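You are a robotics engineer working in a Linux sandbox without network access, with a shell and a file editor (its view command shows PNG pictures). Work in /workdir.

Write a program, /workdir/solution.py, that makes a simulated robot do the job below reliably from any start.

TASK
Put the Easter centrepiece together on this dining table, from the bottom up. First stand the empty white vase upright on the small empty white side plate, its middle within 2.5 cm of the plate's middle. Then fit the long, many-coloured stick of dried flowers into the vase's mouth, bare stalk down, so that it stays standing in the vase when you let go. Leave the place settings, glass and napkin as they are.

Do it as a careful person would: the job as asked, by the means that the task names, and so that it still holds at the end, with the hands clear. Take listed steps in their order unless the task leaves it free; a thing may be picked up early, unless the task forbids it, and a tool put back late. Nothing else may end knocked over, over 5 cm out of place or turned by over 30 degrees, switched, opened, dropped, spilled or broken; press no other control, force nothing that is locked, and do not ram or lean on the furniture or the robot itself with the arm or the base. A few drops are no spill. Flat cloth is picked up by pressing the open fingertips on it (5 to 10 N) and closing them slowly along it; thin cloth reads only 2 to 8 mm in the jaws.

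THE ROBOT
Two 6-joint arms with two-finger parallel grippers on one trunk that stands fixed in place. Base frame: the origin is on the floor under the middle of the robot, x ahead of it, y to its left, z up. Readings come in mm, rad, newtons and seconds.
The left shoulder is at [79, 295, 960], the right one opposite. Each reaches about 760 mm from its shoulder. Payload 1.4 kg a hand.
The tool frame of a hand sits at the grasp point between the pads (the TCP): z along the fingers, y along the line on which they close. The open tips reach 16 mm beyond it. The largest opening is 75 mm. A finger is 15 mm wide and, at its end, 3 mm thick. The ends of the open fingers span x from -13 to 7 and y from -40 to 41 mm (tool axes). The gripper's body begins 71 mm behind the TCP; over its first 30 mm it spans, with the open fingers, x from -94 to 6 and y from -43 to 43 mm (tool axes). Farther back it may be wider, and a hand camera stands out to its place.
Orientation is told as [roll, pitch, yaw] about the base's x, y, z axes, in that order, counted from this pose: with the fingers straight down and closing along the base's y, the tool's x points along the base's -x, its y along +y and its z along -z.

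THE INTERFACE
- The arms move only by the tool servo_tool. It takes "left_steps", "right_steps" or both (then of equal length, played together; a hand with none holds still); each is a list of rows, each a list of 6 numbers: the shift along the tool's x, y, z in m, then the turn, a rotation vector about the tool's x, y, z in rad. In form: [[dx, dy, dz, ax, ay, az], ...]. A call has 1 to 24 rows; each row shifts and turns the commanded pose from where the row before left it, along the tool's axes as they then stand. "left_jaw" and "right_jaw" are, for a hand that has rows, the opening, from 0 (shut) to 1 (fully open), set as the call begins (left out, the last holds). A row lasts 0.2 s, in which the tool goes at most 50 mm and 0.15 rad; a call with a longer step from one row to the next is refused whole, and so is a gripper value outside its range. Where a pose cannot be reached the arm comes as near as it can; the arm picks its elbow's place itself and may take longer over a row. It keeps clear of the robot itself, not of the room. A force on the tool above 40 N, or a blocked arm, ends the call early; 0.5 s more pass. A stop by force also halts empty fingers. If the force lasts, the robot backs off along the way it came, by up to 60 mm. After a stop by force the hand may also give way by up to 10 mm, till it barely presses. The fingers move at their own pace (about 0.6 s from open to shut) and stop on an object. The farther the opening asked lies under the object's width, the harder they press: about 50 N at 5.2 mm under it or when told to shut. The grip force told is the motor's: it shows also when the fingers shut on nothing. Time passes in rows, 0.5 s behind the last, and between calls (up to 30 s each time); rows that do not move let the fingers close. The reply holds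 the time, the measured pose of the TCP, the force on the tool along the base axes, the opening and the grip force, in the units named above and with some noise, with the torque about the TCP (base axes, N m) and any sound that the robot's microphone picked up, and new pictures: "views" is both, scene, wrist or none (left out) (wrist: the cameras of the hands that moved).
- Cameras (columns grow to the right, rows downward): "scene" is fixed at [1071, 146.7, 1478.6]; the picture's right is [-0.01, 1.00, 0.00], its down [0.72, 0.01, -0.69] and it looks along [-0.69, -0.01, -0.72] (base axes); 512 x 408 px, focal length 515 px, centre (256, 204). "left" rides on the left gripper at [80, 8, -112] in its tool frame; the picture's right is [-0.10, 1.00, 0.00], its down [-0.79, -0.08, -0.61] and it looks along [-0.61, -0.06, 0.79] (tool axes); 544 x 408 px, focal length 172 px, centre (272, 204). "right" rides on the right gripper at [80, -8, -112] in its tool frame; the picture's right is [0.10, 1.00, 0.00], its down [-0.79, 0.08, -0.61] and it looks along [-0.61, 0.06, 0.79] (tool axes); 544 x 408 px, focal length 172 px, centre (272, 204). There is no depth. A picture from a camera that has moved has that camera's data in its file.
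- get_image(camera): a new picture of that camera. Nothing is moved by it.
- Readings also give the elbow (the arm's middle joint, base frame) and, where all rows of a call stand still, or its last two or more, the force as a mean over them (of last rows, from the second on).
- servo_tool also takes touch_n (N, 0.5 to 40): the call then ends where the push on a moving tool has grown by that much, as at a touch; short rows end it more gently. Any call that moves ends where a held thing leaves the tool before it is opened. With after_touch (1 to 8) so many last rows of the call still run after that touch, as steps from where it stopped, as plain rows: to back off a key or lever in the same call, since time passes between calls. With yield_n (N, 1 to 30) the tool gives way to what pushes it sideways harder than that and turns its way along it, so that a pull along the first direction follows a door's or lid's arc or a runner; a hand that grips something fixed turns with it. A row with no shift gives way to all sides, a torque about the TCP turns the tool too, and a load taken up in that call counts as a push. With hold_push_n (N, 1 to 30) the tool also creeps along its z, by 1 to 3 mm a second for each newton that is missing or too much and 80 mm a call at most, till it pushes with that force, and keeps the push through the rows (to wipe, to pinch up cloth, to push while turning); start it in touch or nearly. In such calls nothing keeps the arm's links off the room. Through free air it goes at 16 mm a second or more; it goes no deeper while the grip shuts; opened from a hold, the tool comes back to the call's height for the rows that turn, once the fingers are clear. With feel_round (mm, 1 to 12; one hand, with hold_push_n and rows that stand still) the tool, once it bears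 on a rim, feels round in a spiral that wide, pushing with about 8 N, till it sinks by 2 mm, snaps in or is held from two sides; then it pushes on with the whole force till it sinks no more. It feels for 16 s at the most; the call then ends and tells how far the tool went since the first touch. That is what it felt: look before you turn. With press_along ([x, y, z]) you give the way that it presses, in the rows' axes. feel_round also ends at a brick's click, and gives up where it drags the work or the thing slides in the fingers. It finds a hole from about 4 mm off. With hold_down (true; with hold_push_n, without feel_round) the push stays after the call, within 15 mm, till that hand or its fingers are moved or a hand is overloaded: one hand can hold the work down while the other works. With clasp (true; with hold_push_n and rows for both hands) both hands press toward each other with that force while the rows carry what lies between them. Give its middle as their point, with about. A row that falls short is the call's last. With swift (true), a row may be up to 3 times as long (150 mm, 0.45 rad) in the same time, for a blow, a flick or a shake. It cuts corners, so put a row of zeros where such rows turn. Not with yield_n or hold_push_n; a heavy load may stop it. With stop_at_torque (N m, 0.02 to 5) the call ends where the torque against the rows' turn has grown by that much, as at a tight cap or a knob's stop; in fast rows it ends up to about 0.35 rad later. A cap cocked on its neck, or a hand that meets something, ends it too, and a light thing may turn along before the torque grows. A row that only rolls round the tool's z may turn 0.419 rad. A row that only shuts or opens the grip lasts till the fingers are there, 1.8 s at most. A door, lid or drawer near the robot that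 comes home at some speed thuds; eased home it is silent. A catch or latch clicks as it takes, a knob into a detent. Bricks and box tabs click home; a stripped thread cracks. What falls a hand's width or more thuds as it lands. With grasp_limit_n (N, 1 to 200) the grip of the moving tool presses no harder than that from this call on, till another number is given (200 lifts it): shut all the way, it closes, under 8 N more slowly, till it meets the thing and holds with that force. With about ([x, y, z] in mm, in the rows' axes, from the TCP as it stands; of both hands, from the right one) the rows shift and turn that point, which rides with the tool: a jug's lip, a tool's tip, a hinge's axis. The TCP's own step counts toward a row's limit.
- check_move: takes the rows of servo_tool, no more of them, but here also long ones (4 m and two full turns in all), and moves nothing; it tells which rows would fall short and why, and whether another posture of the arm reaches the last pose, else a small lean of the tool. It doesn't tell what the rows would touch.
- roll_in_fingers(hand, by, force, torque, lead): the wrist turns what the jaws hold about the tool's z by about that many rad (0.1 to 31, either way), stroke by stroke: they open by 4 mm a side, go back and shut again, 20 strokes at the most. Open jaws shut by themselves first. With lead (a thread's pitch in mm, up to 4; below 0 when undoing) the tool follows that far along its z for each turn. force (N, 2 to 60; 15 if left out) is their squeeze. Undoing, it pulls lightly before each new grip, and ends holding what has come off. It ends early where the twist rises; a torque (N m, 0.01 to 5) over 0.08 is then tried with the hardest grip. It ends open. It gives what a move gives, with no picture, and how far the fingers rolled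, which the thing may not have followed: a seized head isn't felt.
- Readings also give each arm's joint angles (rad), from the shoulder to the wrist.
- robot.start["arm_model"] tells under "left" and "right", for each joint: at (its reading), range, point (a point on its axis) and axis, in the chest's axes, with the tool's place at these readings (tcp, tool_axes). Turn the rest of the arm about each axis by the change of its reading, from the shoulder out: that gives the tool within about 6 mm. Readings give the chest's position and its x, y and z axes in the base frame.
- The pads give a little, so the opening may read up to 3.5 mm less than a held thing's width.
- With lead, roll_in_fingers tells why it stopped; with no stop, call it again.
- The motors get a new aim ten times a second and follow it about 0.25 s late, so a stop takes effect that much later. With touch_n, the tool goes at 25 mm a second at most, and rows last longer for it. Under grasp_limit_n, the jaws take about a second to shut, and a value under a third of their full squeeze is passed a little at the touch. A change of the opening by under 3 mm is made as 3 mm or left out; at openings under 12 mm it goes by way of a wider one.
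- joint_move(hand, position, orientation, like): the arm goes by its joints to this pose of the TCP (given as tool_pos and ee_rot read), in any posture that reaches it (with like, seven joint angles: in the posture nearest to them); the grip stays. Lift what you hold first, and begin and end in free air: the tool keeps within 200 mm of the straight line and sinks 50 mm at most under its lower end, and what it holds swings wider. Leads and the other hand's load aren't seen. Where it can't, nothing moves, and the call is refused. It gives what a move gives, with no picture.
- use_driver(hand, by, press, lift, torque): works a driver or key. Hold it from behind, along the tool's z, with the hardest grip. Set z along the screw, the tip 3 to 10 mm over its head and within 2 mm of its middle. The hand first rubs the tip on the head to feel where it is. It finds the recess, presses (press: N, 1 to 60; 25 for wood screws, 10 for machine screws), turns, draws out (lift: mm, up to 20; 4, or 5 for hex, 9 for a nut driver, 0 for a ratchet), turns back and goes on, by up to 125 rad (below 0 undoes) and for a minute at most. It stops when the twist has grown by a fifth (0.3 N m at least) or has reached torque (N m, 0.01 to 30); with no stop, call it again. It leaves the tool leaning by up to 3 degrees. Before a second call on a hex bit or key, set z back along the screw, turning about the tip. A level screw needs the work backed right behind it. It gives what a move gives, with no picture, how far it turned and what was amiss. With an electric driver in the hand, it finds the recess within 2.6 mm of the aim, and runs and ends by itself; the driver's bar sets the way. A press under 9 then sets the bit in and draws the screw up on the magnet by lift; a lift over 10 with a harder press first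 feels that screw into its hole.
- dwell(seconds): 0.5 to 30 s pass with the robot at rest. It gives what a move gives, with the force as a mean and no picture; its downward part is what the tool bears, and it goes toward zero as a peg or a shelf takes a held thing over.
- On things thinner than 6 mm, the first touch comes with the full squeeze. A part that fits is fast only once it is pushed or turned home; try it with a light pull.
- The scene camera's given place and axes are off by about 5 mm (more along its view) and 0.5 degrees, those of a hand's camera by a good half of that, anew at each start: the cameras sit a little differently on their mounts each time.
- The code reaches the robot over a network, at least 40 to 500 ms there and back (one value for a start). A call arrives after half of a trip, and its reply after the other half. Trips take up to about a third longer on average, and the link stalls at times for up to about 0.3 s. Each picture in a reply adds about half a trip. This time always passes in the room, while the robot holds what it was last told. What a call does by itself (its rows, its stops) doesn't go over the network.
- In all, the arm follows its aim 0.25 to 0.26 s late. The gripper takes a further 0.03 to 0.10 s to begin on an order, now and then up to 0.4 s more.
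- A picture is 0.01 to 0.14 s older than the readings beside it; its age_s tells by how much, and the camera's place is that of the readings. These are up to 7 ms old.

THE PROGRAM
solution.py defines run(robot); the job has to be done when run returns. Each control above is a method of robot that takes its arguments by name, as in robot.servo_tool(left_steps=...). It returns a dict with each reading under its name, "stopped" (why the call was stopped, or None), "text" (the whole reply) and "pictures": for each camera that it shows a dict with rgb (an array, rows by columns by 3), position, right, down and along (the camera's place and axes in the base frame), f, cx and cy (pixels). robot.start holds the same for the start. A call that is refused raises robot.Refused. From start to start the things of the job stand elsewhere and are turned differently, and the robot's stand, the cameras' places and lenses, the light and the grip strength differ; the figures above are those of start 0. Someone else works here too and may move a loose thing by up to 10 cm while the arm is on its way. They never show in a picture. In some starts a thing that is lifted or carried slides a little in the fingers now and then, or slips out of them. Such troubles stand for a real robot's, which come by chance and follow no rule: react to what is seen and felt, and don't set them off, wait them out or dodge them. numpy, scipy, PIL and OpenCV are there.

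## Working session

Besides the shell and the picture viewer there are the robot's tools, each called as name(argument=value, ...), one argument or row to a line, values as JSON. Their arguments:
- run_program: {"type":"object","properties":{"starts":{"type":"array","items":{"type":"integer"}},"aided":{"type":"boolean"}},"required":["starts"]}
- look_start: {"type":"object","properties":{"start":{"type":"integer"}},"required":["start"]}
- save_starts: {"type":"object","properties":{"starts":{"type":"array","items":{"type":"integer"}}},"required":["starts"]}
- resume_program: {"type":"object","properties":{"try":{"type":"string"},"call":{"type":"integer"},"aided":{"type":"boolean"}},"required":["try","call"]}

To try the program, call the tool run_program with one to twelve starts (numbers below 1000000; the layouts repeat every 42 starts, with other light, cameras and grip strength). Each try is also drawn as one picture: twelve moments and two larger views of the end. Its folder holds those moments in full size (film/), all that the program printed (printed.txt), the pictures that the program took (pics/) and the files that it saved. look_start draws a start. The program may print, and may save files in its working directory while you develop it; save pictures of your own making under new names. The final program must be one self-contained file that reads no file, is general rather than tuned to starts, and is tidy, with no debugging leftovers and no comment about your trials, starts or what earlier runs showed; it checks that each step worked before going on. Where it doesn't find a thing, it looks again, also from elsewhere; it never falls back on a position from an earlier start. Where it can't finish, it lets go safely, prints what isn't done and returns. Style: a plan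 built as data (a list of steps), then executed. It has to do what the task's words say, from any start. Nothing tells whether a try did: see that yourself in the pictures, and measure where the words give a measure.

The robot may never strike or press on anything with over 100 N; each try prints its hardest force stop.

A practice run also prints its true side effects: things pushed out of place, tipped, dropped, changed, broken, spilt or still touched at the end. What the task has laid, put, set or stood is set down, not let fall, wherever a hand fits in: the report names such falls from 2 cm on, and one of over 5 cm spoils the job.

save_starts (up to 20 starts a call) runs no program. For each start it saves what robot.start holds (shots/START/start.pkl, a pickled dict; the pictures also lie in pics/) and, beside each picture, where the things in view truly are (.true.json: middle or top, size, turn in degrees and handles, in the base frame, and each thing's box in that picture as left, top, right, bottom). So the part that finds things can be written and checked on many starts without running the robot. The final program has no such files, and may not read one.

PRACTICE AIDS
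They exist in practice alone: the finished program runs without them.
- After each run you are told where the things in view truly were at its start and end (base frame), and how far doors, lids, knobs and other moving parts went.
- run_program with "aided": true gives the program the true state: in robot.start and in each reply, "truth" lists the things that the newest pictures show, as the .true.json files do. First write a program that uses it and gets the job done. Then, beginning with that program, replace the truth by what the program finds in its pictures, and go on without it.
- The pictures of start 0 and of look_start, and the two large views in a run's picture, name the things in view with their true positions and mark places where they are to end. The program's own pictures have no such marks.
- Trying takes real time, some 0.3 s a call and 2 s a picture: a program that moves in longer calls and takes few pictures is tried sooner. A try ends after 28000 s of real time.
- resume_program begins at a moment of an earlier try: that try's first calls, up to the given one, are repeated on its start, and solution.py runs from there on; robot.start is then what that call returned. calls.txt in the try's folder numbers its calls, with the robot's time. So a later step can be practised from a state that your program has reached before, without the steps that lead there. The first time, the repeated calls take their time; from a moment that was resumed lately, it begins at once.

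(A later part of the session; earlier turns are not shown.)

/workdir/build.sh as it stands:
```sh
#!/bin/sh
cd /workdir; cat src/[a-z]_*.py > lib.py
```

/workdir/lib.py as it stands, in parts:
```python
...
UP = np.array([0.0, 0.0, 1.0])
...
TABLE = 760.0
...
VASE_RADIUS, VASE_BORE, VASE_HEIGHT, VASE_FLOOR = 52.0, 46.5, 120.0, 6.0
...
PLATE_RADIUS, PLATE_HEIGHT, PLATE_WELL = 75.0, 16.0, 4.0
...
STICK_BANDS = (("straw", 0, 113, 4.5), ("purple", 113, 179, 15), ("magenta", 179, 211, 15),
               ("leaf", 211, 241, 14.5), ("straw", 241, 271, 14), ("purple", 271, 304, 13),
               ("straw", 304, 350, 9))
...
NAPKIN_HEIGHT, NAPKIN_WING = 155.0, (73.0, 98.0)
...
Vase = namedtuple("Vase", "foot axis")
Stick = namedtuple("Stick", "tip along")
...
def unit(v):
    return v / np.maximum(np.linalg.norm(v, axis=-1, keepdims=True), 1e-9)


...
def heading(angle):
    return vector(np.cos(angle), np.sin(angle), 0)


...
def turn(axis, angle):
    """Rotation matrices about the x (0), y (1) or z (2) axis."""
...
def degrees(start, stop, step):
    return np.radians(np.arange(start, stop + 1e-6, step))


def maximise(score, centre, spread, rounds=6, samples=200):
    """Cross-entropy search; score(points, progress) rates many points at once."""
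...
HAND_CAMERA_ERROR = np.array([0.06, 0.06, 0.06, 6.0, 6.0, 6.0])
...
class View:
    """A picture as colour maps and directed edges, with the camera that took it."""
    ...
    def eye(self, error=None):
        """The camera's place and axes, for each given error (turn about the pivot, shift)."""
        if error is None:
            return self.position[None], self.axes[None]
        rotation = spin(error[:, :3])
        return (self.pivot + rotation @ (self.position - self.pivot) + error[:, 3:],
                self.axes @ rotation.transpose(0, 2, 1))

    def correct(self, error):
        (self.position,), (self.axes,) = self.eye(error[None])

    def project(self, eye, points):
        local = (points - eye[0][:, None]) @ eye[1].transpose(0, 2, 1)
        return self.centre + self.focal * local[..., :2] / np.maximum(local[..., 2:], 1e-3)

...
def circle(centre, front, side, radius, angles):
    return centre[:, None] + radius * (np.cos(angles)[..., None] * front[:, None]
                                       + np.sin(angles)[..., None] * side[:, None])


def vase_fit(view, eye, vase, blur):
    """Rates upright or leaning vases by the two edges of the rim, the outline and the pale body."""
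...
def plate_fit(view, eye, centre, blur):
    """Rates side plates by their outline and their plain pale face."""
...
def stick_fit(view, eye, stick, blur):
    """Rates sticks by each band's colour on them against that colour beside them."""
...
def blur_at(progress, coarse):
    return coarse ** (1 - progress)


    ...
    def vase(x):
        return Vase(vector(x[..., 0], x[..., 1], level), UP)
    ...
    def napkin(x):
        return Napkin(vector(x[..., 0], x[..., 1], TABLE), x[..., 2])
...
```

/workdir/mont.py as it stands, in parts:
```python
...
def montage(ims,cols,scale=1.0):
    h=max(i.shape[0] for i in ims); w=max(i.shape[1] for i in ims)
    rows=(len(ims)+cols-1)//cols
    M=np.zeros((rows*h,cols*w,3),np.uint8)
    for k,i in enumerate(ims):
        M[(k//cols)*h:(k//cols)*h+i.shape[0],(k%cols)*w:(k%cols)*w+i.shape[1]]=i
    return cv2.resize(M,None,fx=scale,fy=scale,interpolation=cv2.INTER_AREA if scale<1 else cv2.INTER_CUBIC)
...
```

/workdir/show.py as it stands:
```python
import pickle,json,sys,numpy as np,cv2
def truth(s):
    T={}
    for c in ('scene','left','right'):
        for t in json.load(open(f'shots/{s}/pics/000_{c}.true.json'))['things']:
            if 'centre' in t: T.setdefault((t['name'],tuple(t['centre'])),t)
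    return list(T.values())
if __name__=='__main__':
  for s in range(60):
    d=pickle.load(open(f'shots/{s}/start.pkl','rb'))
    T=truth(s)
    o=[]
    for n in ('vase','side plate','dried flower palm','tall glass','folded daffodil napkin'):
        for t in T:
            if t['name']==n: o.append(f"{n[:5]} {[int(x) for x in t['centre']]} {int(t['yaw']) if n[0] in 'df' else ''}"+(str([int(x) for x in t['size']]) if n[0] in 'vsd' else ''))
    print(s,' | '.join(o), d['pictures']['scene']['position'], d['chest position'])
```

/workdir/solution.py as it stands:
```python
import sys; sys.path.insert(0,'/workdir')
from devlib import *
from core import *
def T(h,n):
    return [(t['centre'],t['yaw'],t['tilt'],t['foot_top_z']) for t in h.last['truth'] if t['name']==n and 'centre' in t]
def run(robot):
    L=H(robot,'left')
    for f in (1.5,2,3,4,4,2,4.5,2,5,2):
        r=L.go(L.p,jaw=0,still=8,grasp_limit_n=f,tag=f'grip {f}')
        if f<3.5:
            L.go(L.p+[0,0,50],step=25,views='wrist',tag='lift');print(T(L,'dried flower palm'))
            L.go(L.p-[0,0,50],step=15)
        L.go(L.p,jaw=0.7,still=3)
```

```bash
cd /workdir && cat runs/006_start0/solution.py; sed -n 40,100p runs/006_start0/printed.txt | cut -c1-230; cat runs/006_start0/calls.txt | tail -20
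```

```text
import sys; sys.path.insert(0,'/workdir')
from devlib import *
from core import *
def T(h,n):
    return [t for t in h.last['truth'] if t['name']==n and 'centre' in t][0]
def jq(h):
    q=ik(BASE[h.side],h.p,h.R)[0];m=ik(BASE[h.side],*h.meas())[0];print('    q',np.round(m,2).tolist(),'dq',np.round(np.degrees(m-q),2).tolist())
def settle(h,p,R,n=3,tag='',**kw):
    for i in range(n):
        mp,mR=h.meas()
        if np.linalg.norm(mp-p)<2.5 and np.linalg.norm(Rot.from_matrix(mR@R.T).as_rotvec())<0.015:break
        h.go(h.p+p-mp,R@mR.T@h.R,step=10,tag=tag+' fix',**kw);print('    off',h.meas()[0]-p)
def jmove(h,p,R,tag='',lift=0,**kw):
    q0=ik(BASE[h.side],h.p,h.R)[0];q1=ik(BASE[h.side],p,R)[0];t=np.linspace(0,1,25)[1:,None]
    P,RR=fk(BASE[h.side],q0+(q1-q0)*t+np.sin(np.pi*t)*lift*np.array([0,-1,-0.3,0,0,0]));rows=[]
    for a,b in zip(P,RR): rows+=h.rows(a,b,45,.14);h.p,h.R=a,b
    while rows:
        h.last=h.robot.servo_tool(left_steps=rows[:24],**(kw if len(rows)<=24 else {}));rows=rows[24:]
    h.report(tag)
def run(robot):
    L=H(robot,'left');R=H(robot,'right')
    R.go([250,-330,1000],deg(0,-10,0))
    L.go([560,320,1000],deg(0,-45,-3),jaw=0.5,tag='pre1')
    L.go([660,321,910],deg(0,-45,-3),views='wrist',tag='pre3')
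    L.go([672,321,858],step=10,tag='in');settle(L,np.array([672,321,862.]),L.R);jq(L)
    L.go(L.p,jaw=0,still=5,tag='grip')
    L.go(L.p+[0,0,110],step=10,tag='lift');jq(L)
    L.go(L.p,tag='still');L.go(L.p+[0,0,-3],tag='dn3');L.go(L.p+[0,0,-10],tag='dn10');jq(L);L.go(L.p+[0,0,-20],tag='dn20',views='both');jq(L);print(T(L,'vase'))
    L.go(L.p+[-60,-120,30],deg(0,-52,-35),step=15,tag='carry');jq(L)
    Rp=deg(0,-45,-65);pp=np.array([453,-28,869.])+49*Rp[:,1]
    L.go(pp+[0,0,75],deg(0,-52,-65),step=15,tag='over');jq(L)
    settle(L,pp+[0,0,30],Rp,tag='hover');jq(L)
    L.go(L.p,views='both');print(T(L,'vase'))
    for i in range(7):
        L.go(L.p+[0,0,-10],step=5,tag='down');print('     ',L.meas()[0]-pp)
    L.go(L.p,Rp,views='both',tag='level');print(T(L,'vase'))
    L.go(L.p,jaw=0.4,still=4,tag='open')
    L.go(L.p+[0,0,70],step=15,views='both',tag='up');print(T(L,'vase'))
    V=np.array(T(L,'vase')['centre'])
    u=np.array([1,1,0])/2**.5;C=np.array([394,47,775.]);s=-110
    G=rot(1,np.radians(20));S=np.c_[u,np.cross(-UP,u),-UP];Rg=S@G;pg=C+s*u+[0,0,3]
    L.go(L.p+[0,0,60],tag='up2')
    jmove(L,pg+[0,0,140],Rg,'above',lift=0.15,views='both',left_jaw=0.8)
    L.go(pg+[0,0,50],views='both',tag='near');L.go(pg,step=10,tag='at');settle(L,pg,Rg)
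    L.go(L.p,jaw=0,still=6,views='both',tag='grip')
    L.go(L.p+[0,0,50],step=10,views='both',tag='lift');print(T(L,'dried flower palm'))
    L.go(L.p+[0,0,110],step=20,tag='lift2')
    def pose(lean,off,z,az=np.radians(239),sp=np.radians(255)):
        S=rot(2,az)@rot(1,np.radians(90+lean))@rot(0,sp);tip=np.r_[V[:2],z]+np.array([np.cos(az),np.sin(az),0])*off
        return tip-S[:,0]*(179-s),S@G
    print([ik(BASE['left'],*pose(*a)) for a in ((10,0,930),(18,-20,830),(29,-38,775))])
    jmove(L,*pose(10,0,930),'upright',lift=0.2,views='both');settle(L,*pose(10,0,930));L.go(L.p,views='both');print(T(L,'dried flower palm'))
    def rel(a,b,**k):
        pa,Ra=pose(*a);pb,Rb=pose(*b);L.go(L.p+pb-pa,Rb@Ra.T@L.R,step=12,views='both',**k);print(T(L,'dried flower palm'),T(L,'vase'))
    rel((10,0,930),(18,-20,830));rel((18,-20,830),(29,-38,775))
    L.go(L.p,jaw=1,still=5,views='both',tag='open');print(T(L,'dried flower palm'),T(L,'vase'))
    L.go(L.p-90*L.R[:,2],step=15,still=5,views='both',tag='away');print(T(L,'dried flower palm'),T(L,'vase'))
    pickle.dump(L.log,open('log.pkl','wb'))
      [ 1.7 -7.6  2.3]
down t=39.0 cmd[506.6 -17.1 856.8] err[-7.6  1.6 13.8] rot[ 0.4  1.3 -0.4] F[-2.6, 2.1, 6.1] w=10.9 g=50.0 stop=None
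      [ 1.6 -8.2  1.6]
down t=40.2 cmd[506.6 -17.1 846.8] err[-7.4  1.3 22.5] rot[-0.6  1.4 -0.5] F[-0.2, 1.0, 11.2] w=10.9 g=50.2 stop=None
      [ 1.8 -8.5  0.3]
level t=41.2 cmd[506.6 -17.1 846.8] err[-5.5 -0.8 22.8] rot[-2.1  0.4 -0.7] F[-8.1, 6.1, 6.6] w=10.9 g=50.1 stop=None
{'name': 'vase', 'centre': [459.0, -31.0, 828.0], 'size': [104.0, 104.0, 120.0], 'yaw': 71.0, 'tilt': 2, 'foot_top_z': [765.0, 891.0]}
open t=44.5 cmd[506.6 -17.1 846.8] err[-9.3  2.2 21.6] rot[-1.9  1.5 -0.7] F[0.7, -0.2, 0.3] w=30.0 g=0.0 stop=None
up t=46.3 cmd[506.6 -17.1 916.8] err[ -1.4   1.  -10.5] rot[0.1 0.9 0.2] F[1.3, 0.8, -2.6] w=30.0 g=0.0 stop=None
{'name': 'vase', 'centre': [455.0, -29.0, 824.0], 'size': [104.0, 104.0, 120.0], 'yaw': 71.0, 'tilt': 0, 'foot_top_z': [764.0, 884.0]}
up2 t=47.8 cmd[506.6 -17.1 976.8] err[-0.5  0.8 -9.9] rot[0.1 0.9 0.1] F[-0.7, 0.6, -2.6] w=30.0 g=0.1 stop=None
above t=53.4 cmd[316.2 -30.8 918. ] err[-0.3 -1.1  5.6] rot[-1.7 -0.1  0.5] F[0.8, -1.2, 1.8] w=60.1 g=0.1 stop=None
near t=55.1 cmd[316.2 -30.8 828. ] err[-1.  -1.6  6.3] rot[-0.9 -0.1  0.5] F[0.0, 0.6, 1.5] w=60.1 g=0.1 stop=None
at t=57.2 cmd[316.2 -30.8 778. ] err[-1.2 -2.8  5.5] rot[-0.8  0.   0.5] F[-1.5, 0.2, 1.1] w=60.1 g=0.0 stop=None
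 fix t=58.2 cmd[317.4 -28.  772.5] err[-1.3 -4.5  8.8] rot[-1.2 -0.1  0.4] F[-1.1, -1.4, 2.1] w=60.1 g=0.1 stop=None
    off [-0.1 -1.7  3.3]
 fix t=59.2 cmd[317.6 -26.2 769.2] err[-1.6 -5.7 11.8] rot[-1.3 -0.4  0.1] F[-3.8, 5.4, 4.4] w=60.1 g=0.1 stop=None
    off [-0.2 -1.1  3. ]
 fix t=60.3 cmd[317.8 -25.1 766.2] err[-1.4 -7.3 14.8] rot[-1.6 -0.9 -0.2] F[-2.0, 0.7, 5.6] w=60.1 g=0.0 stop=None
    off [ 0.2 -1.6  3. ]
grip t=62.7 cmd[317.8 -25.1 766.2] err[ 1.1 -8.3 14.5] rot[-1.4 -1.5 -0.5] F[-1.5, 0.4, 4.3] w=10.5 g=50.4 stop=None
lift t=64.8 cmd[317.8 -25.1 816.2] err[-2.5  2.5 -6.1] rot[ 1.   0.2 -0.1] F[-1.5, 3.2, -1.7] w=10.5 g=50.3 stop=None
{'name': 'dried flower palm', 'centre': [394.0, 54.0, 804.0], 'size': [358.0, 32.0, 31.0], 'yaw': -136.0, 'tilt': 5, 'foot_top_z': [786.0, 822.0]}
lift2 t=67.1 cmd[317.8 -25.1 926.2] err[-0.1  2.  -7.3] rot[ 1.   0.3 -0.1] F[1.8, -3.7, -2.6] w=10.5 g=50.3 stop=None
[(array([-1. ,  0.4,  0.8,  0.7,  0.7,  0.1]), np.float64(0.20070614140132192)), (array([-1.1,  0.3,  1.5,  0.2,  0.8, -0. ]), np.float64(0.6973723856714314)), (array([-1.2,  0.5,  1.6, -0.2,  1. , -0.2]), np.float64(0.55554985964
upright t=72.7 cmd[ 429.2  -72.  1214.6] err[-3.  -0.4  0.1] rot[ 0.6  0.2 -0.5] F[-5.1, 7.7, -7.8] w=10.5 g=50.1 stop=None
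 fix t=74.0 cmd[ 432.1  -71.6 1214.5] err[-3.7 -0.9  1.2] rot[ 0.4  0.2 -0.5] F[-0.2, 0.5, 0.5] w=10.5 g=49.7 stop=None
    off [-0.8 -0.5  1.1]
 t=75.0 cmd[ 432.1  -71.6 1214.5] err[-3.7 -0.9  1.2] rot[ 0.4  0.2 -0.5] F[-0.3, -0.1, 0.4] w=10.5 g=50.5 stop=None
{'name': 'dried flower palm', 'centre': [440.0, -58.0, 1107.0], 'size': [358.0, 32.0, 31.0], 'yaw': -125.0, 'tilt': 93, 'foot_top_z': [928.0, 1286.0]}
 t=78.2 cmd[ 422.3  -88.  1104.8] err[-0.2  0.2 -2.1] rot[ 0.4  0.5 -0.2] F[1.3, -0.6, 1.9] w=10.5 g=49.9 stop=None
{'name': 'dried flower palm', 'centre': [445.0, -57.0, 997.0], 'size': [358.0, 32.0, 31.0], 'yaw': -123.0, 'tilt': 95, 'foot_top_z': [823.0, 1172.0]} {'name': 'vase', 'centre': [455.0, -29.0, 824.0], 'size': [104.0, 104.0, 120.0],
 t=80.7 cmd[ 405.4 -116.1 1027.7] err[-2.2 -3.8  7.5] rot[-2.1  0.1 -1.1] F[0.8, -4.8, 1.7] w=10.5 g=50.0 stop=None
{'name': 'dried flower palm', 'centre': [436.0, -79.0, 937.0], 'size': [358.0, 32.0, 31.0], 'yaw': -127.0, 'tilt': 99, 'foot_top_z': [772.0, 1103.0]} {'name': 'vase', 'centre': [455.0, -29.0, 824.0], 'size': [104.0, 104.0, 120.0],
open t=83.4 cmd[ 405.4 -116.1 1027.7] err[-2.2 -1.1  6.9] rot[-1.5 -0.1 -0.3] F[-0.3, 2.7, -0.3] w=74.9 g=0.0 stop=None
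{'name': 'dried flower palm', 'centre': [424.0, -81.0, 922.0], 'size': [358.0, 32.0, 31.0], 'yaw': -132.0, 'tilt': 98, 'foot_top_z': [761.0, 1083.0]} {'name': 'vase', 'centre': [455.0, -29.0, 824.0], 'size': [104.0, 104.0, 120.0],
away t=87.0 cmd[ 317.6 -103.6 1043.3] err[ 0.4 -3.6 -2.1] rot[ 0.2  0.2 -0. ] F[1.5, -3.5, -0.4] w=74.9 g=0.0 stop=None
{'name': 'dried flower palm', 'centre': [424.0, -81.0, 922.0], 'size': [358.0, 32.0, 31.0], 'yaw': -132.0, 'tilt': 98, 'foot_top_z': [761.0, 1083.0]} {'name': 'vase', 'centre': [455.0, -29.0, 824.0], 'size': [104.0, 104.0, 120.0],
25 41.2 s servo_tool
26 44.5 s servo_tool
27 46.3 s servo_tool
28 47.8 s servo_tool
29 53.4 s servo_tool
30 55.1 s servo_tool
31 57.2 s servo_tool
32 58.2 s servo_tool
33 59.2 s servo_tool
34 60.3 s servo_tool
35 62.7 s servo_tool
36 64.8 s servo_tool
37 67.1 s servo_tool
38 72.7 s servo_tool
39 74.0 s servo_tool
40 75.0 s servo_tool
41 78.2 s servo_tool
42 80.7 s servo_tool
43 83.4 s servo_tool
44 87.0 s servo_tool
```

View /workdir/runs/006_start0/film.png

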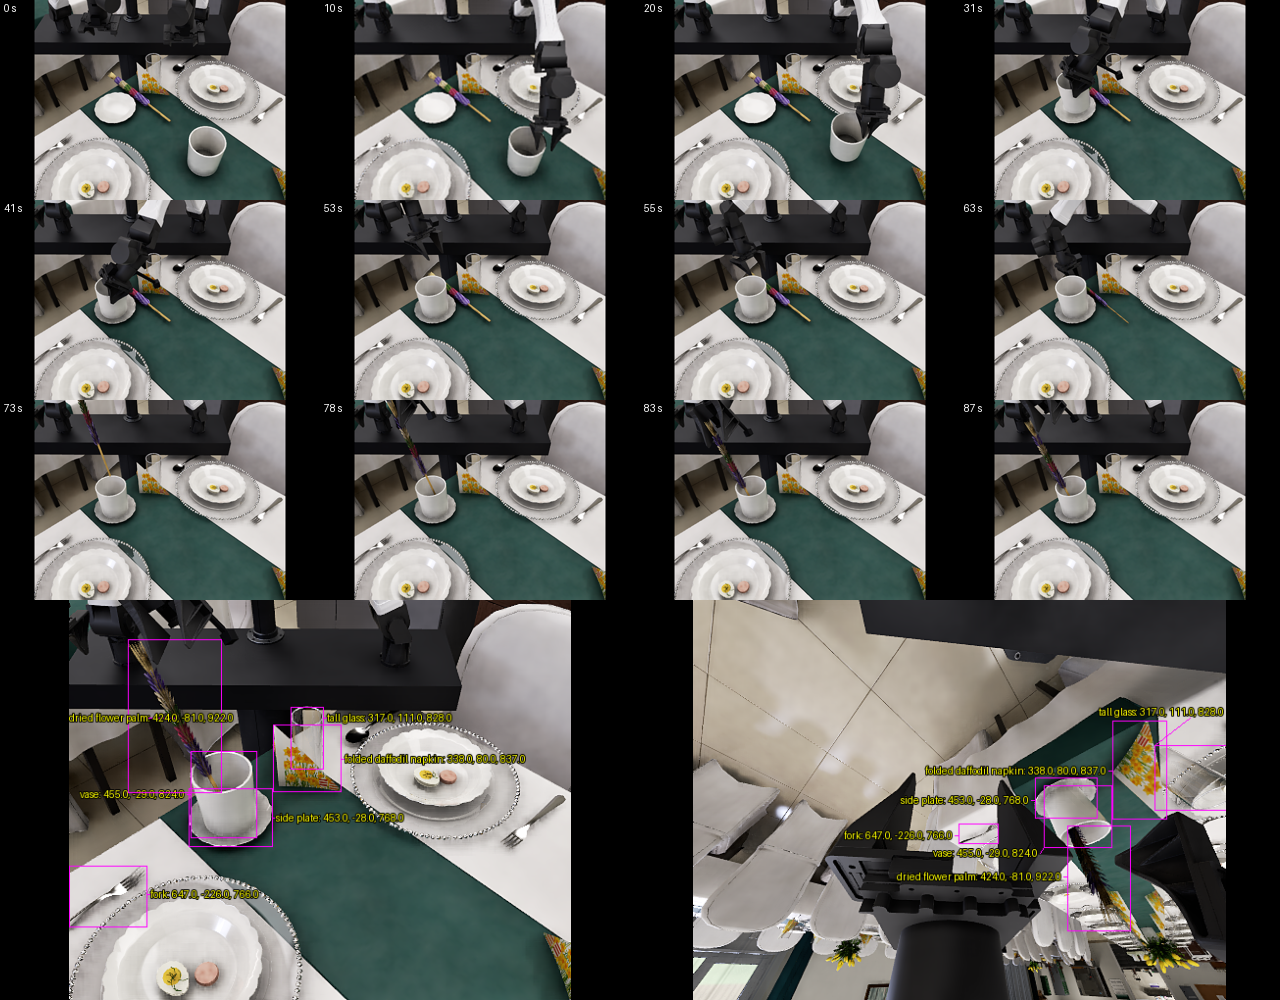

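```bash
cd /workdir && python3 -c "
import json
d=json.load(open('shots/3/pics/000_left.true.json'))
print({k:v for k,v in d.items() if k!='things'})
for t in d['things']: print(t)
print(open('shots/3/pics/000_left.json').read())
"; ls runs/006_start0/pics | head -30; python3 -c "
import pickle
L=pickle.load(open('/workdir/runs/006_start0/log.pkl','rb'))
for tag,p,R,r in L[:3]:
    print(tag,r.keys()); print(r.get('truth'))
" | cut -c1-1500
```

```text
{'time_s': 0.0}
{'name': 'vase', 'centre': [731.0, 263.0, 820.0], 'size': [104.0, 104.0, 120.0], 'yaw': -29.0, 'tilt': 0, 'foot_top_z': [760.0, 880.0], 'box': [283, 247, 316, 272]}
{'name': 'side plate', 'centre': [523.0, -28.0, 768.0], 'size': [152.0, 152.0, 17.0], 'yaw': 135.0, 'tilt': 0, 'foot_top_z': [760.0, 777.0], 'box': [148, 189, 187, 233]}
{'name': 'dried flower palm', 'centre': [464.0, 47.0, 775.0], 'size': [358.0, 32.0, 31.0], 'yaw': -135.0, 'tilt': 0, 'foot_top_z': [760.0, 791.0], 'box': [110, 136, 267, 232]}
{'name': 'tall glass', 'centre': [387.0, 111.0, 828.0], 'size': [61.0, 61.0, 135.0], 'yaw': 135.0, 'tilt': 0, 'foot_top_z': [760.0, 895.0], 'box': [182, 144, 240, 213]}
{'name': 'soup spoon', 'centre': [242.0, 258.0, 766.0], 'size': [195.0, 43.0, 13.0], 'yaw': -42.0, 'tilt': 0, 'foot_top_z': [760.0, 773.0], 'box': [260, 0, 351, 117]}
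{'name': 'folded daffodil napkin', 'centre': [409.0, 80.0, 837.0], 'size': [196.0, 76.0, 155.0], 'yaw': -133.0, 'tilt': 0, 'foot_top_z': [760.0, 915.0], 'box': [171, 121, 262, 235]}
{'name': 'boiled egg half', 'centre': [430.0, 344.0, 777.0], 'size': [54.0, 41.0, 18.0], 'yaw': 39.0, 'tilt': 0, 'foot_top_z': [768.0, 786.0], 'box': [333, 164, 357, 187]}
{'name': 'soup plate', 'centre': [417.0, 357.0, 784.0], 'size': [216.0, 205.0, 40.0], 'yaw': 126.0, 'tilt': 0, 'foot_top_z': [764.0, 804.0], 'box': [297, 107, 427, 216]}
{'name': 'glass charger plate', 'centre': [417.0, 361.0, 770.0], 'size': [334.0, 318.0, 21.0], 'yaw': -154.0, 'tilt': 0, 'foot_top_z': [760.0, 781.0], 'box': [269, 57, 458, 226]}
{'name': 'sausage slice', 'centre': [422.0, 388.0, 773.0], 'size': [35.0, 35.0, 10.0], 'yaw': 135.0, 'tilt': 0, 'foot_top_z': [768.0, 778.0], 'box': [357, 160, 377, 177]}
{'name': 'fork', 'centre': [525.0, 534.0, 766.0], 'size': [195.0, 25.0, 12.0], 'yaw': -48.0, 'tilt': 0, 'foot_top_z': [760.0, 772.0], 'box': [376, 176, 467, 228]}
{"position": [251.2, 217.0, 1090.1], "right": [0.0995, 0.995, -0.0048], "down": [0.7947, -0.0765, 0.6022], "along": [0.5989, -0.0638, -0.7983], "f": 172.0, "cx": 272.0, "cy": 204.0, "age_s": 0.04}
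000_left.json
000_left.png
000_right.json
000_right.png
000_scene.json
000_scene.png
004_left.json
004_left.png
014_left.json
014_left.png
014_scene.json
014_scene.png
021_left.json
021_left.png
021_scene.json
021_scene.png
030_left.json
030_left.png
030_scene.json
030_scene.png
032_left.json
032_left.png
032_scene.json
032_scene.png
034_left.json
034_left.png
034_scene.json
034_scene.png
035_left.json
035_left.png
pre1 dict_keys(['stopped', 'text', 'clock', 'left_tool_pos', 'left_ee_rot', 'left_contact_force', 'left_wrist_torque', 'left_width', 'left_finger_force', 'left_joint angles', 'left_elbow', 'right_tool_pos', 'right_ee_rot', 'right_contact_force', 'right_wrist_torque', 'right_width', 'right_finger_force', 'right_joint angles', 'right_elbow', "left joints allow a turn about the tool's z of", 'chest position', 'chest axes', 'truth', 'pictures'])
[{'name': 'vase', 'centre': [671.0, 272.0, 820.0], 'size': [104.0, 104.0, 120.0], 'yaw': 140.0, 'tilt': 0, 'foot_top_z': [760.0, 880.0]}, {'name': 'side plate', 'centre': [453.0, -28.0, 768.0], 'size': [152.0, 152.0, 17.0], 'yaw': 135.0, 'tilt': 0, 'foot_top_z': [760.0, 777.0]}, {'name': 'dried flower palm', 'centre': [394.0, 47.0, 775.0], 'size': [358.0, 32.0, 31.0], 'yaw': -135.0, 'tilt': 0, 'foot_top_z': [760.0, 791.0]}, {'name': 'boiled egg half', 'centre': [360.0, 344.0, 777.0], 'size': [54.0, 41.0, 18.0], 'yaw': 39.0, 'tilt': 0, 'foot_top_z': [768.0, 786.0]}, {'name': 'soup plate', 'centre': [346.0, 357.0, 784.0], 'size': [216.0, 205.0, 40.0], 'yaw': 126.0, 'tilt': 0, 'foot_top_z': [764.0, 804.0]}, {'name': 'sausage slice', 'centre': [351.0, 388.0, 773.0], 'size': [35.0, 35.0, 10.0], 'yaw': 135.0, 'tilt': 0, 'foot_top_z': [768.0, 778.0]}, {'name': 'glass charger plate', 'centre': [346.0, 361.0, 770.0], 'size': [334.0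, 318.0, 21.0], 'yaw': -154.0, 'tilt': 0, 'foot_top_z': [760.0, 781.0]}, {'name': 'fork', 'centre': [455.0, 534.0, 766.0], 'size': [195.0, 25.0, 12.0], 'yaw': -48.0, 'tilt': 0, 'foot_top_z': [760.0, 772.0]}, {'name': 'tall glass', 'centre': [753.0, 540.0, 828.0], 'size': [61.0, 61.0, 135.0], 'yaw': 135.0, 'tilt': 0, 'foot_top_z': [760.0, 895.0]}, {'name': 'folded daffodil napkin', 'centre': [782.0, 520.0, 837.0], 'size': [196.0, 76.0, 155.0], 'yaw': -140.0, 'tilt': 0, 'foot_top_z': [760.0, 915.0]}, {'name': 'tall glass', 'centre': [317.0, 111.0, 828.0], 'siz
pre3 dict_keys(['stopped', 'text', 'clock', 'left_tool_pos', 'left_ee_rot', 'left_contact_force', 'left_wrist_torque', 'left_width', 'left_finger_force', 'left_joint angles', 'left_elbow', 'right_tool_pos', 'right_ee_rot', 'right_contact_force', 'right_wrist_torque', 'right_width', 'right_finger_force', 'right_joint angles', 'right_elbow', "left joints allow a turn about the tool's z of", 'chest position', 'chest axes', 'truth', 'pictures'])
[{'name': 'vase', 'centre': [671.0, 272.0, 820.0], 'size': [104.0, 104.0, 120.0], 'yaw': 140.0, 'tilt': 0, 'foot_top_z': [760.0, 880.0]}, {'name': 'side plate', 'centre': [453.0, -28.0, 768.0], 'size': [152.0, 152.0, 17.0], 'yaw': 135.0, 'tilt': 0, 'foot_top_z': [760.0, 777.0]}, {'name': 'dried flower palm', 'centre': [394.0, 47.0, 775.0], 'size': [358.0, 32.0, 31.0], 'yaw': -135.0, 'tilt': 0, 'foot_top_z': [760.0, 791.0]}, {'name': 'folded daffodil napkin', 'centre': [782.0, 520.0, 837.0], 'size': [196.0, 76.0, 155.0], 'yaw': -140.0, 'tilt': 0, 'foot_top_z': [760.0, 915.0]}, {'name': 'tall glass', 'centre': [753.0, 540.0, 828.0], 'size': [61.0, 61.0, 135.0], 'yaw': 135.0, 'tilt': 0, 'foot_top_z': [760.0, 895.0]}, {'name': 'fork', 'centre': [455.0, 534.0, 766.0], 'size': [195.0,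 25.0, 12.0], 'yaw': -48.0, 'tilt': 0, 'foot_top_z': [760.0, 772.0]}, {'name': 'boiled egg half', 'centre': [360.0, 344.0, 777.0], 'size': [54.0, 41.0, 18.0], 'yaw': 39.0, 'tilt': 0, 'foot_top_z': [768.0, 786.0]}, {'name': 'soup plate', 'centre': [346.0, 357.0, 784.0], 'size': [216.0, 205.0, 40.0], 'yaw': 126.0, 'tilt': 0, 'foot_top_z': [764.0, 804.0]}, {'name': 'sausage slice', 'centre': [351.0, 388.0, 773.0], 'size': [35.0, 35.0, 10.0], 'yaw': 135.0, 'tilt': 0, 'foot_top_z': [768.0, 778.0]}, {'name': 'glass charger plate', 'centre': [346.0, 361.0, 770.0], 'size': [334.0, 318.0, 21.0], 'yaw': -154.0, 'tilt': 0, 'foot_top_z': [760.0, 781.0]}, {'name': 'soup spoon', 'centre': [604.0, 694.0, 766.0], 'siz
in dict_keys(['stopped', 'text', 'clock', 'left_tool_pos', 'left_ee_rot', 'left_contact_force', 'left_wrist_torque', 'left_width', 'left_finger_force', 'left_joint angles', 'left_elbow', 'right_tool_pos', 'right_ee_rot', 'right_contact_force', 'right_wrist_torque', 'right_width', 'right_finger_force', 'right_joint angles', 'right_elbow', "left joints allow a turn about the tool's z of", 'chest position', 'chest axes', 'truth', 'pictures'])
[{'name': 'vase', 'centre': [671.0, 272.0, 820.0], 'size': [104.0, 104.0, 120.0], 'yaw': 140.0, 'tilt': 0, 'foot_top_z': [760.0, 880.0]}, {'name': 'side plate', 'centre': [453.0, -28.0, 768.0], 'size': [152.0, 152.0, 17.0], 'yaw': 135.0, 'tilt': 0, 'foot_top_z': [760.0, 777.0]}, {'name': 'dried flower palm', 'centre': [394.0, 47.0, 775.0], 'size': [358.0, 32.0, 31.0], 'yaw': -135.0, 'tilt': 0, 'foot_top_z': [760.0, 791.0]}, {'name': 'folded daffodil napkin', 'centre': [782.0, 520.0, 837.0], 'size': [196.0, 76.0, 155.0], 'yaw': -140.0, 'tilt': 0, 'foot_top_z': [760.0, 915.0]}, {'name': 'tall glass', 'centre': [753.0, 540.0, 828.0], 'size':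 [61.0, 61.0, 135.0], 'yaw': 135.0, 'tilt': 0, 'foot_top_z': [760.0, 895.0]}, {'name': 'fork', 'centre': [455.0, 534.0, 766.0], 'size': [195.0, 25.0, 12.0], 'yaw': -48.0, 'tilt': 0, 'foot_top_z': [760.0, 772.0]}, {'name': 'boiled egg half', 'centre': [360.0, 344.0, 777.0], 'size': [54.0, 41.0, 18.0], 'yaw': 39.0, 'tilt': 0, 'foot_top_z': [768.0, 786.0]}, {'name': 'soup plate', 'centre': [346.0, 357.0, 784.0], 'size': [216.0, 205.0, 40.0], 'yaw': 126.0, 'tilt': 0, 'foot_top_z': [764.0, 804.0]}, {'name': 'sausage slice', 'centre': [351.0, 388.0, 773.0], 'size': [35.0, 35.0, 10.0], 'yaw': 135.0, 'tilt': 0, 'foot_top_z': [768.0, 778.0]}, {'name': 'glass charger plate', 'centre': [346.0, 361.0, 770.0], 'size': [334.0, 318.0, 21.0], 'yaw': -154.0, 'tilt': 0, 'foot_top_z': [760.0, 781.0]}, {'name': 'soup spoon', 'centre': [604.0, 694.0, 766.0], 'siz
```

```bash
cd /workdir && sh build.sh && cat mont.py && cat > t8.py <<'E'
import pickle,time,sys,json
from lib import *
from show import truth
from scipy.optimize import least_squares
np.set_printoptions(precision=1,suppress=True,linewidth=170)
# camera error from the true boxes (bounding-box corners)
def corners(t):
    c=np.array(t['centre']);s=np.array(t['size'])/2;R=turn(2,np.radians(t['yaw']))
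    return c+(np.array(list(itertools.product((-1,1),repeat=3)))*s)@R.T
for s in range(0,24):
    d=pickle.load(open(f'shots/{s}/start.pkl','rb'));o=f'{s:2d}'
    for cam in ('scene','left','right'):
        T=[t for t in json.load(open(f'shots/{s}/pics/000_{cam}.true.json'))['things'] if 'centre' in t and t['tilt']==0]
        v=View(d['pictures'][cam],None if cam=='scene' else np.array(d[cam+'_tool_pos']))
        def res(e):
            out=[]
            for t in T:
                px=v.project(v.eye(e[None]),corners(t)[None])[0]+.5
                b=np.r_[px.min(0),px.max(0)];B=np.array(t['box'],float);ok=(B>0)&(B<np.array([v.width,v.height]*2)-1)
                out+=list((b-B)[ok])
            return np.r_[out,e[3:]/30,e[:3]/.3]
        r=least_squares(res,np.zeros(6),x_scale=[.01]*3+[3]*3,loss='soft_l1')
        o+=f" | {cam[0]} n={len(T)} {np.degrees(r.x[:3])} {r.x[3:]} {np.median(np.abs(r.fun)):.1f}"
    print(o)
E
python3 t8.py
```

```text
import pickle,sys,numpy as np,cv2
def montage(ims,cols,scale=1.0):
    h=max(i.shape[0] for i in ims); w=max(i.shape[1] for i in ims)
    rows=(len(ims)+cols-1)//cols
    M=np.zeros((rows*h,cols*w,3),np.uint8)
    for k,i in enumerate(ims):
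        M[(k//cols)*h:(k//cols)*h+i.shape[0],(k%cols)*w:(k%cols)*w+i.shape[1]]=i
    return cv2.resize(M,None,fx=scale,fy=scale,interpolation=cv2.INTER_AREA if scale<1 else cv2.INTER_CUBIC)
if __name__=='__main__':
    cam=sys.argv[1]; ss=[int(a) for a in sys.argv[3:]]
    ims=[]
    for s in ss:
        d=pickle.load(open(f'shots/{s}/start.pkl','rb'))
        im=np.ascontiguousarray(d['pictures'][cam]['rgb'][...,::-1]); cv2.putText(im,str(s),(5,20),0,0.7,(0,0,255),2); ims.append(im)
    cv2.imwrite(sys.argv[2],montage(ims,4 if len(ims)>4 else 2))
 0 | s n=12 [-1.2  4.4  2.1] [102.9  36.3 -27.6] 4.8 | l n=12 [ 0.3 -1.2 -0.1] [-18.1  -5.2  19.6] 6.4 | r n=12 [-9.5 12.1  1.2] [ 35.3 -45.4 150.2] 6.4Traceback (most recent call last):
  File "/workdir/t8.py", line 22, in <module>
    r=least_squares(res,np.zeros(6),x_scale=[.01]*3+[3]*3,loss='soft_l1')
    return func(*args, **kwargs)
    vector_fun = VectorFunction(
        fun_wrapped,
    ...<6 lines>...
        workers=workers
    )
    self._update_fun()
    ~~~~~~~~~~~~~~~~^^
    self.f = self.fun_wrapped(xp_copy(self.x))
             ~~~~~~~~~~~~~~~~^^^^^^^^^^^^^^^^^
    return np.atleast_1d(self.fun(x))
                         ~~~~~~~~^^^
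    return self.f(x, *self.args, **self.kwargs)
           ~~~~~~^^^^^^^^^^^^^^^^^^^^^^^^^^^^^^
  File "/workdir/t8.py", line 19, in res
    b=np.r_[px.min(0),px.max(0)];B=np.array(t['box'],float);ok=(B>0)&(B<np.array([v.width,v.height]*2)-1)
                                            ~^^^^^^^
KeyError: 'box'
```

```bash
cd /workdir && cat > devvis.py <<'E'
from lib import *
import cv2
def things_of(T):
    T={t['name']:t for t in reversed(T) if 'centre' in t}
    out={}
    if 'vase' in T: out['vase']=Vase(np.array(T['vase']['centre'])-60*UP,UP)
    if 'side plate' in T: out['plate']=np.r_[T['side plate']['centre'][:2],TABLE]
    if 'dried flower palm' in T:
        t=T['dried flower palm'];a=heading(np.radians(t['yaw']));out['stick']=Stick(np.array(t['centre'])-179*a,a)
    return out
def draw(im,view,vase=None,plate=None,stick=None,napkin=None,col=(0,0,255),k=1):
    def line(P):
        px=(view.project(view.eye(),np.asarray(P)[None])[0]+.5)*k-.5
        cv2.polylines(im,[np.clip(px*16,-1e5,1e5).astype(np.int32)],False,col,1,cv2.LINE_AA,4)
    a=np.linspace(0,2*np.pi,60)
    if vase is not None:
        f=unit(np.cross(vase.axis,[1,0,0]));s=np.cross(vase.axis,f)
        for z,r in ((0,VASE_RADIUS),(VASE_HEIGHT,VASE_RADIUS)): line(circle((vase.foot+z*vase.axis)[None],f[None],s[None],r,a)[0])
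    if plate is not None: line(circle((plate+PLATE_HEIGHT*UP)[None],np.eye(3)[:1],np.eye(3)[1:2],PLATE_RADIUS,a)[0])
    if stick is not None:
        side=unit(np.cross(stick.along,view.position-stick.tip))
        for n,s,e,r in STICK_BANDS: line([stick.tip+t*stick.along+g*r*side for t,g in ((s,1),(e,1),(e,-1),(s,-1),(s,1))])
    if napkin is not None:
        i=heading(napkin.heading);c=np.cross(UP,i)
        for g in (-1,1): line([napkin.fold,napkin.fold+NAPKIN_HEIGHT*UP,napkin.fold+NAPKIN_WING[0]*i+g*NAPKIN_WING[1]*c,napkin.fold])
    return im
def bgr(shot,k=1):
    im=np.ascontiguousarray(np.asarray(shot['rgb'])[...,::-1])
    return cv2.resize(im,None,fx=k,fy=k,interpolation=cv2.INTER_CUBIC) if k!=1 else im
E
cat > t8.py <<'E'
import pickle,time,sys,json
from devvis import *
from show import truth
from mont import montage
np.set_printoptions(precision=1,suppress=True,linewidth=170)
ims=[]
for s in range(0,20):
    d=pickle.load(open(f'shots/{s}/start.pkl','rb'));o=f'{s:2d}';T=things_of(truth(s))
    for cam in ('left','right'):
        v=View(d['pictures'][cam],np.array(d[cam+'_tool_pos']))
        def parts(e,b): 
            eye=v.eye(e);return np.array([vase_fit(v,eye,T['vase'],b),plate_fit(v,eye,T['plate'],b),stick_fit(v,eye,T['stick'],b)])
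        e,r=maximise(lambda e,p:parts(e,blur_at(p,6)).sum(0)-0.01*((e/HAND_CAMERA_ERROR)**2).sum(1),np.zeros(6),HAND_CAMERA_ERROR*.8,rounds=16,samples=400)
        o+=f" | {cam[0]} {np.degrees(e[:3])} {e[3:]} {np.round(parts(e[None],1)[:,0],2).tolist()}"
        if s<3:
            im=bgr(d['pictures'][cam],2);draw(im,v,**T,k=2);v.correct(e);draw(im,v,**T,col=(0,255,0),k=2);ims.append(im[100:700,200:900])
    print(o,flush=True)
cv2.imwrite('v/c.png',montage(ims,2,0.9))
E
python3 t8.py
```

```text
 0 | l [-0.3  0.4 -0.9] [-2.6  0.2 -2.7] [0.36000001430511475, 0.7699999809265137, 0.41999998688697815] | r [-2.5  2.3 -0.9] [ 7.1 -4.6  2.5] [0.5299999713897705, 0.7900000214576721, 0.3499999940395355]
 1 | l [ 0.5  1.  -1.4] [-4.   0.2 -1.6] [0.44999998807907104, 0.5, 0.3700000047683716] | r [-1.4 -0.7  0.4] [ 6.6  1.5 -0.8] [0.25, 0.800000011920929, 0.4300000071525574]
 2 | l [-0.3 -5.   2.2] [ 1.8  3.7 -1.6] [0.38999998569488525, 0.5, 0.3499999940395355] | r [ 2.2 -0.5 -3.5] [5.7 4.7 3.1] [0.46000000834465027, 0.6899999976158142, 0.23000000417232513]
 3 | l [-1.2 -2.2  1.9] [ 3.8  4.9 -4.8] [0.3400000035762787, 0.4300000071525574, 0.3400000035762787] | r [ 2.2 -2.8 -0.7] [2.5 7.4 2.9] [0.30000001192092896, 0.8399999737739563, 0.3700000047683716]
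 4 | l [0.7 3.5 1.5] [-0.2  4.  -8.2] [0.3700000047683716, 0.5699999928474426, 0.33000001311302185] | r [0.6 1.1 1.8] [ 3.6 -1.7 -1. ] [0.27000001072883606, 0.8899999856948853, 0.4699999988079071]
 5 | l [1.4 0.7 0.8] [-4.   0.9  0.2] [0.23000000417232513, 0.4300000071525574, 0.25999999046325684] | r [-0.5 -0.8 -0.4] [3.9 2.8 2.4] [0.30000001192092896, 0.7900000214576721, 0.23999999463558197]
 6 | l [3.1 6.7 1.2] [ 9.1  9.8 -1.5] [0.25, 0.8899999856948853, 0.3700000047683716] | r [ 1.1 -0.7 -3.3] [-2.6 -1.2 -4.6] [0.3499999940395355, 0.8899999856948853, 0.6899999976158142]
 7 | l [ 0.6 -1.2  5.2] [-0.9  2.8  0. ] [0.49000000953674316, 0.5600000023841858, 0.3499999940395355] | r [-0.3 -0.4 -7. ] [ 4.1  1.4 -1.3] [0.20000000298023224, 0.8399999737739563, 0.2800000011920929]
 8 | l [ 0.  -0.9  0.1] [-0.7  1.8  0.1] [0.4399999976158142, 0.5400000214576721, 0.4000000059604645] | r [-0.8  2.   1.4] [ 4.3 -1.9 -4. ] [0.33000001311302185, 0.7900000214576721, 0.47999998927116394]
 9 | l [-1.   1.8 -0.8] [ 1.4  1.8 -3.2] [0.33000001311302185, 0.3499999940395355, 0.3100000023841858] | r [-0.9 -2.   4.7] [-0.8  6.3  0.4] [0.33000001311302185, 0.800000011920929, 0.41999998688697815]
10 | l [ 2.4  0.  -1.6] [-1.4  1.6 -3.9] [0.3799999952316284, 0.4399999976158142, 0.2800000011920929] | r [-1.5 -1.4 -3.8] [6.7 0.5 1.4] [0.36000001430511475, 0.8199999928474426, 0.3400000035762787]
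11 | l [ 0.4 -0.6 -2.4] [ 0.6  0.6 -3.3] [0.38999998569488525, 0.44999998807907104, 0.2800000011920929] | r [-3.1  1.8  0.3] [ 2.7 -4.8  2.9] [0.4699999988079071, 0.7900000214576721, 0.2800000011920929]
12 | l [-4.   1.6 -1. ] [-2.6  1.3 -2.7] [0.25999999046325684, 0.41999998688697815, 0.27000001072883606] | r [-4.1  3.5  1.9] [  8.4 -12.2   1.4] [0.6000000238418579, 0.7400000095367432, 0.41999998688697815]
13 | l [ 2.1  0.1 -0. ] [-3.4  4.2 -1. ] [0.49000000953674316, 0.5699999928474426, 0.3199999928474426] | r [-2.  -0.5  0.6] [ 4.4 -0.1 -0.4] [0.3799999952316284, 0.7699999809265137, 0.46000000834465027]
14 | l [ 1.3  1.7 -0.1] [ 1.2  4.5 -4.9] [0.3400000035762787, 0.5, 0.36000001430511475] | r [-0.5 -0.5  0.3] [4.1 6.9 1.6] [0.27000001072883606, 0.7900000214576721, 0.4300000071525574]
15 | l [-1.   1.4  1.3] [-1.8  0.5  0.5] [0.5899999737739563, 0.6800000071525574, 0.36000001430511475] | r [-0.   2.2  3.7] [10.7  2.  -5.4] [0.20999999344348907, 0.8100000023841858, 0.41999998688697815]
16 | l [-2.8  1.1 -0.7] [-3.7  4.4 -1.8] [0.27000001072883606, 0.44999998807907104, 0.2800000011920929] | r [-2.9  0.4  2.8] [ 7.9 -0.7  1.7] [0.3700000047683716, 0.8199999928474426, 0.47999998927116394]
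17 | l [-3.3 -2.8  1.3] [ 2.   2.2 -3.4] [0.33000001311302185, 0.4300000071525574, 0.36000001430511475] | r [-3.1  3.1 -4.6] [ 2.8 -8.4 -1. ] [0.3799999952316284, 0.800000011920929, 0.4399999976158142]
18 | l [ 1.2 -1.9  0.4] [-1.6 -3.7 -4.1] [0.6499999761581421, 0.7099999785423279, 0.3799999952316284] | r [ 0.4  0.4 -1.9] [-0.   1.9 -0.1] [0.23999999463558197, 0.9100000262260437, 0.46000000834465027]
19 | l [ 1.3  0.3 -3.9] [-1.7  0.8  1.9] [0.49000000953674316, 0.550000011920929, 0.33000001311302185] | r [-3.3  1.7 -2.2] [ 8.  -8.5  4.2] [0.5600000023841858, 0.7400000095367432, 0.23999999463558197]
```

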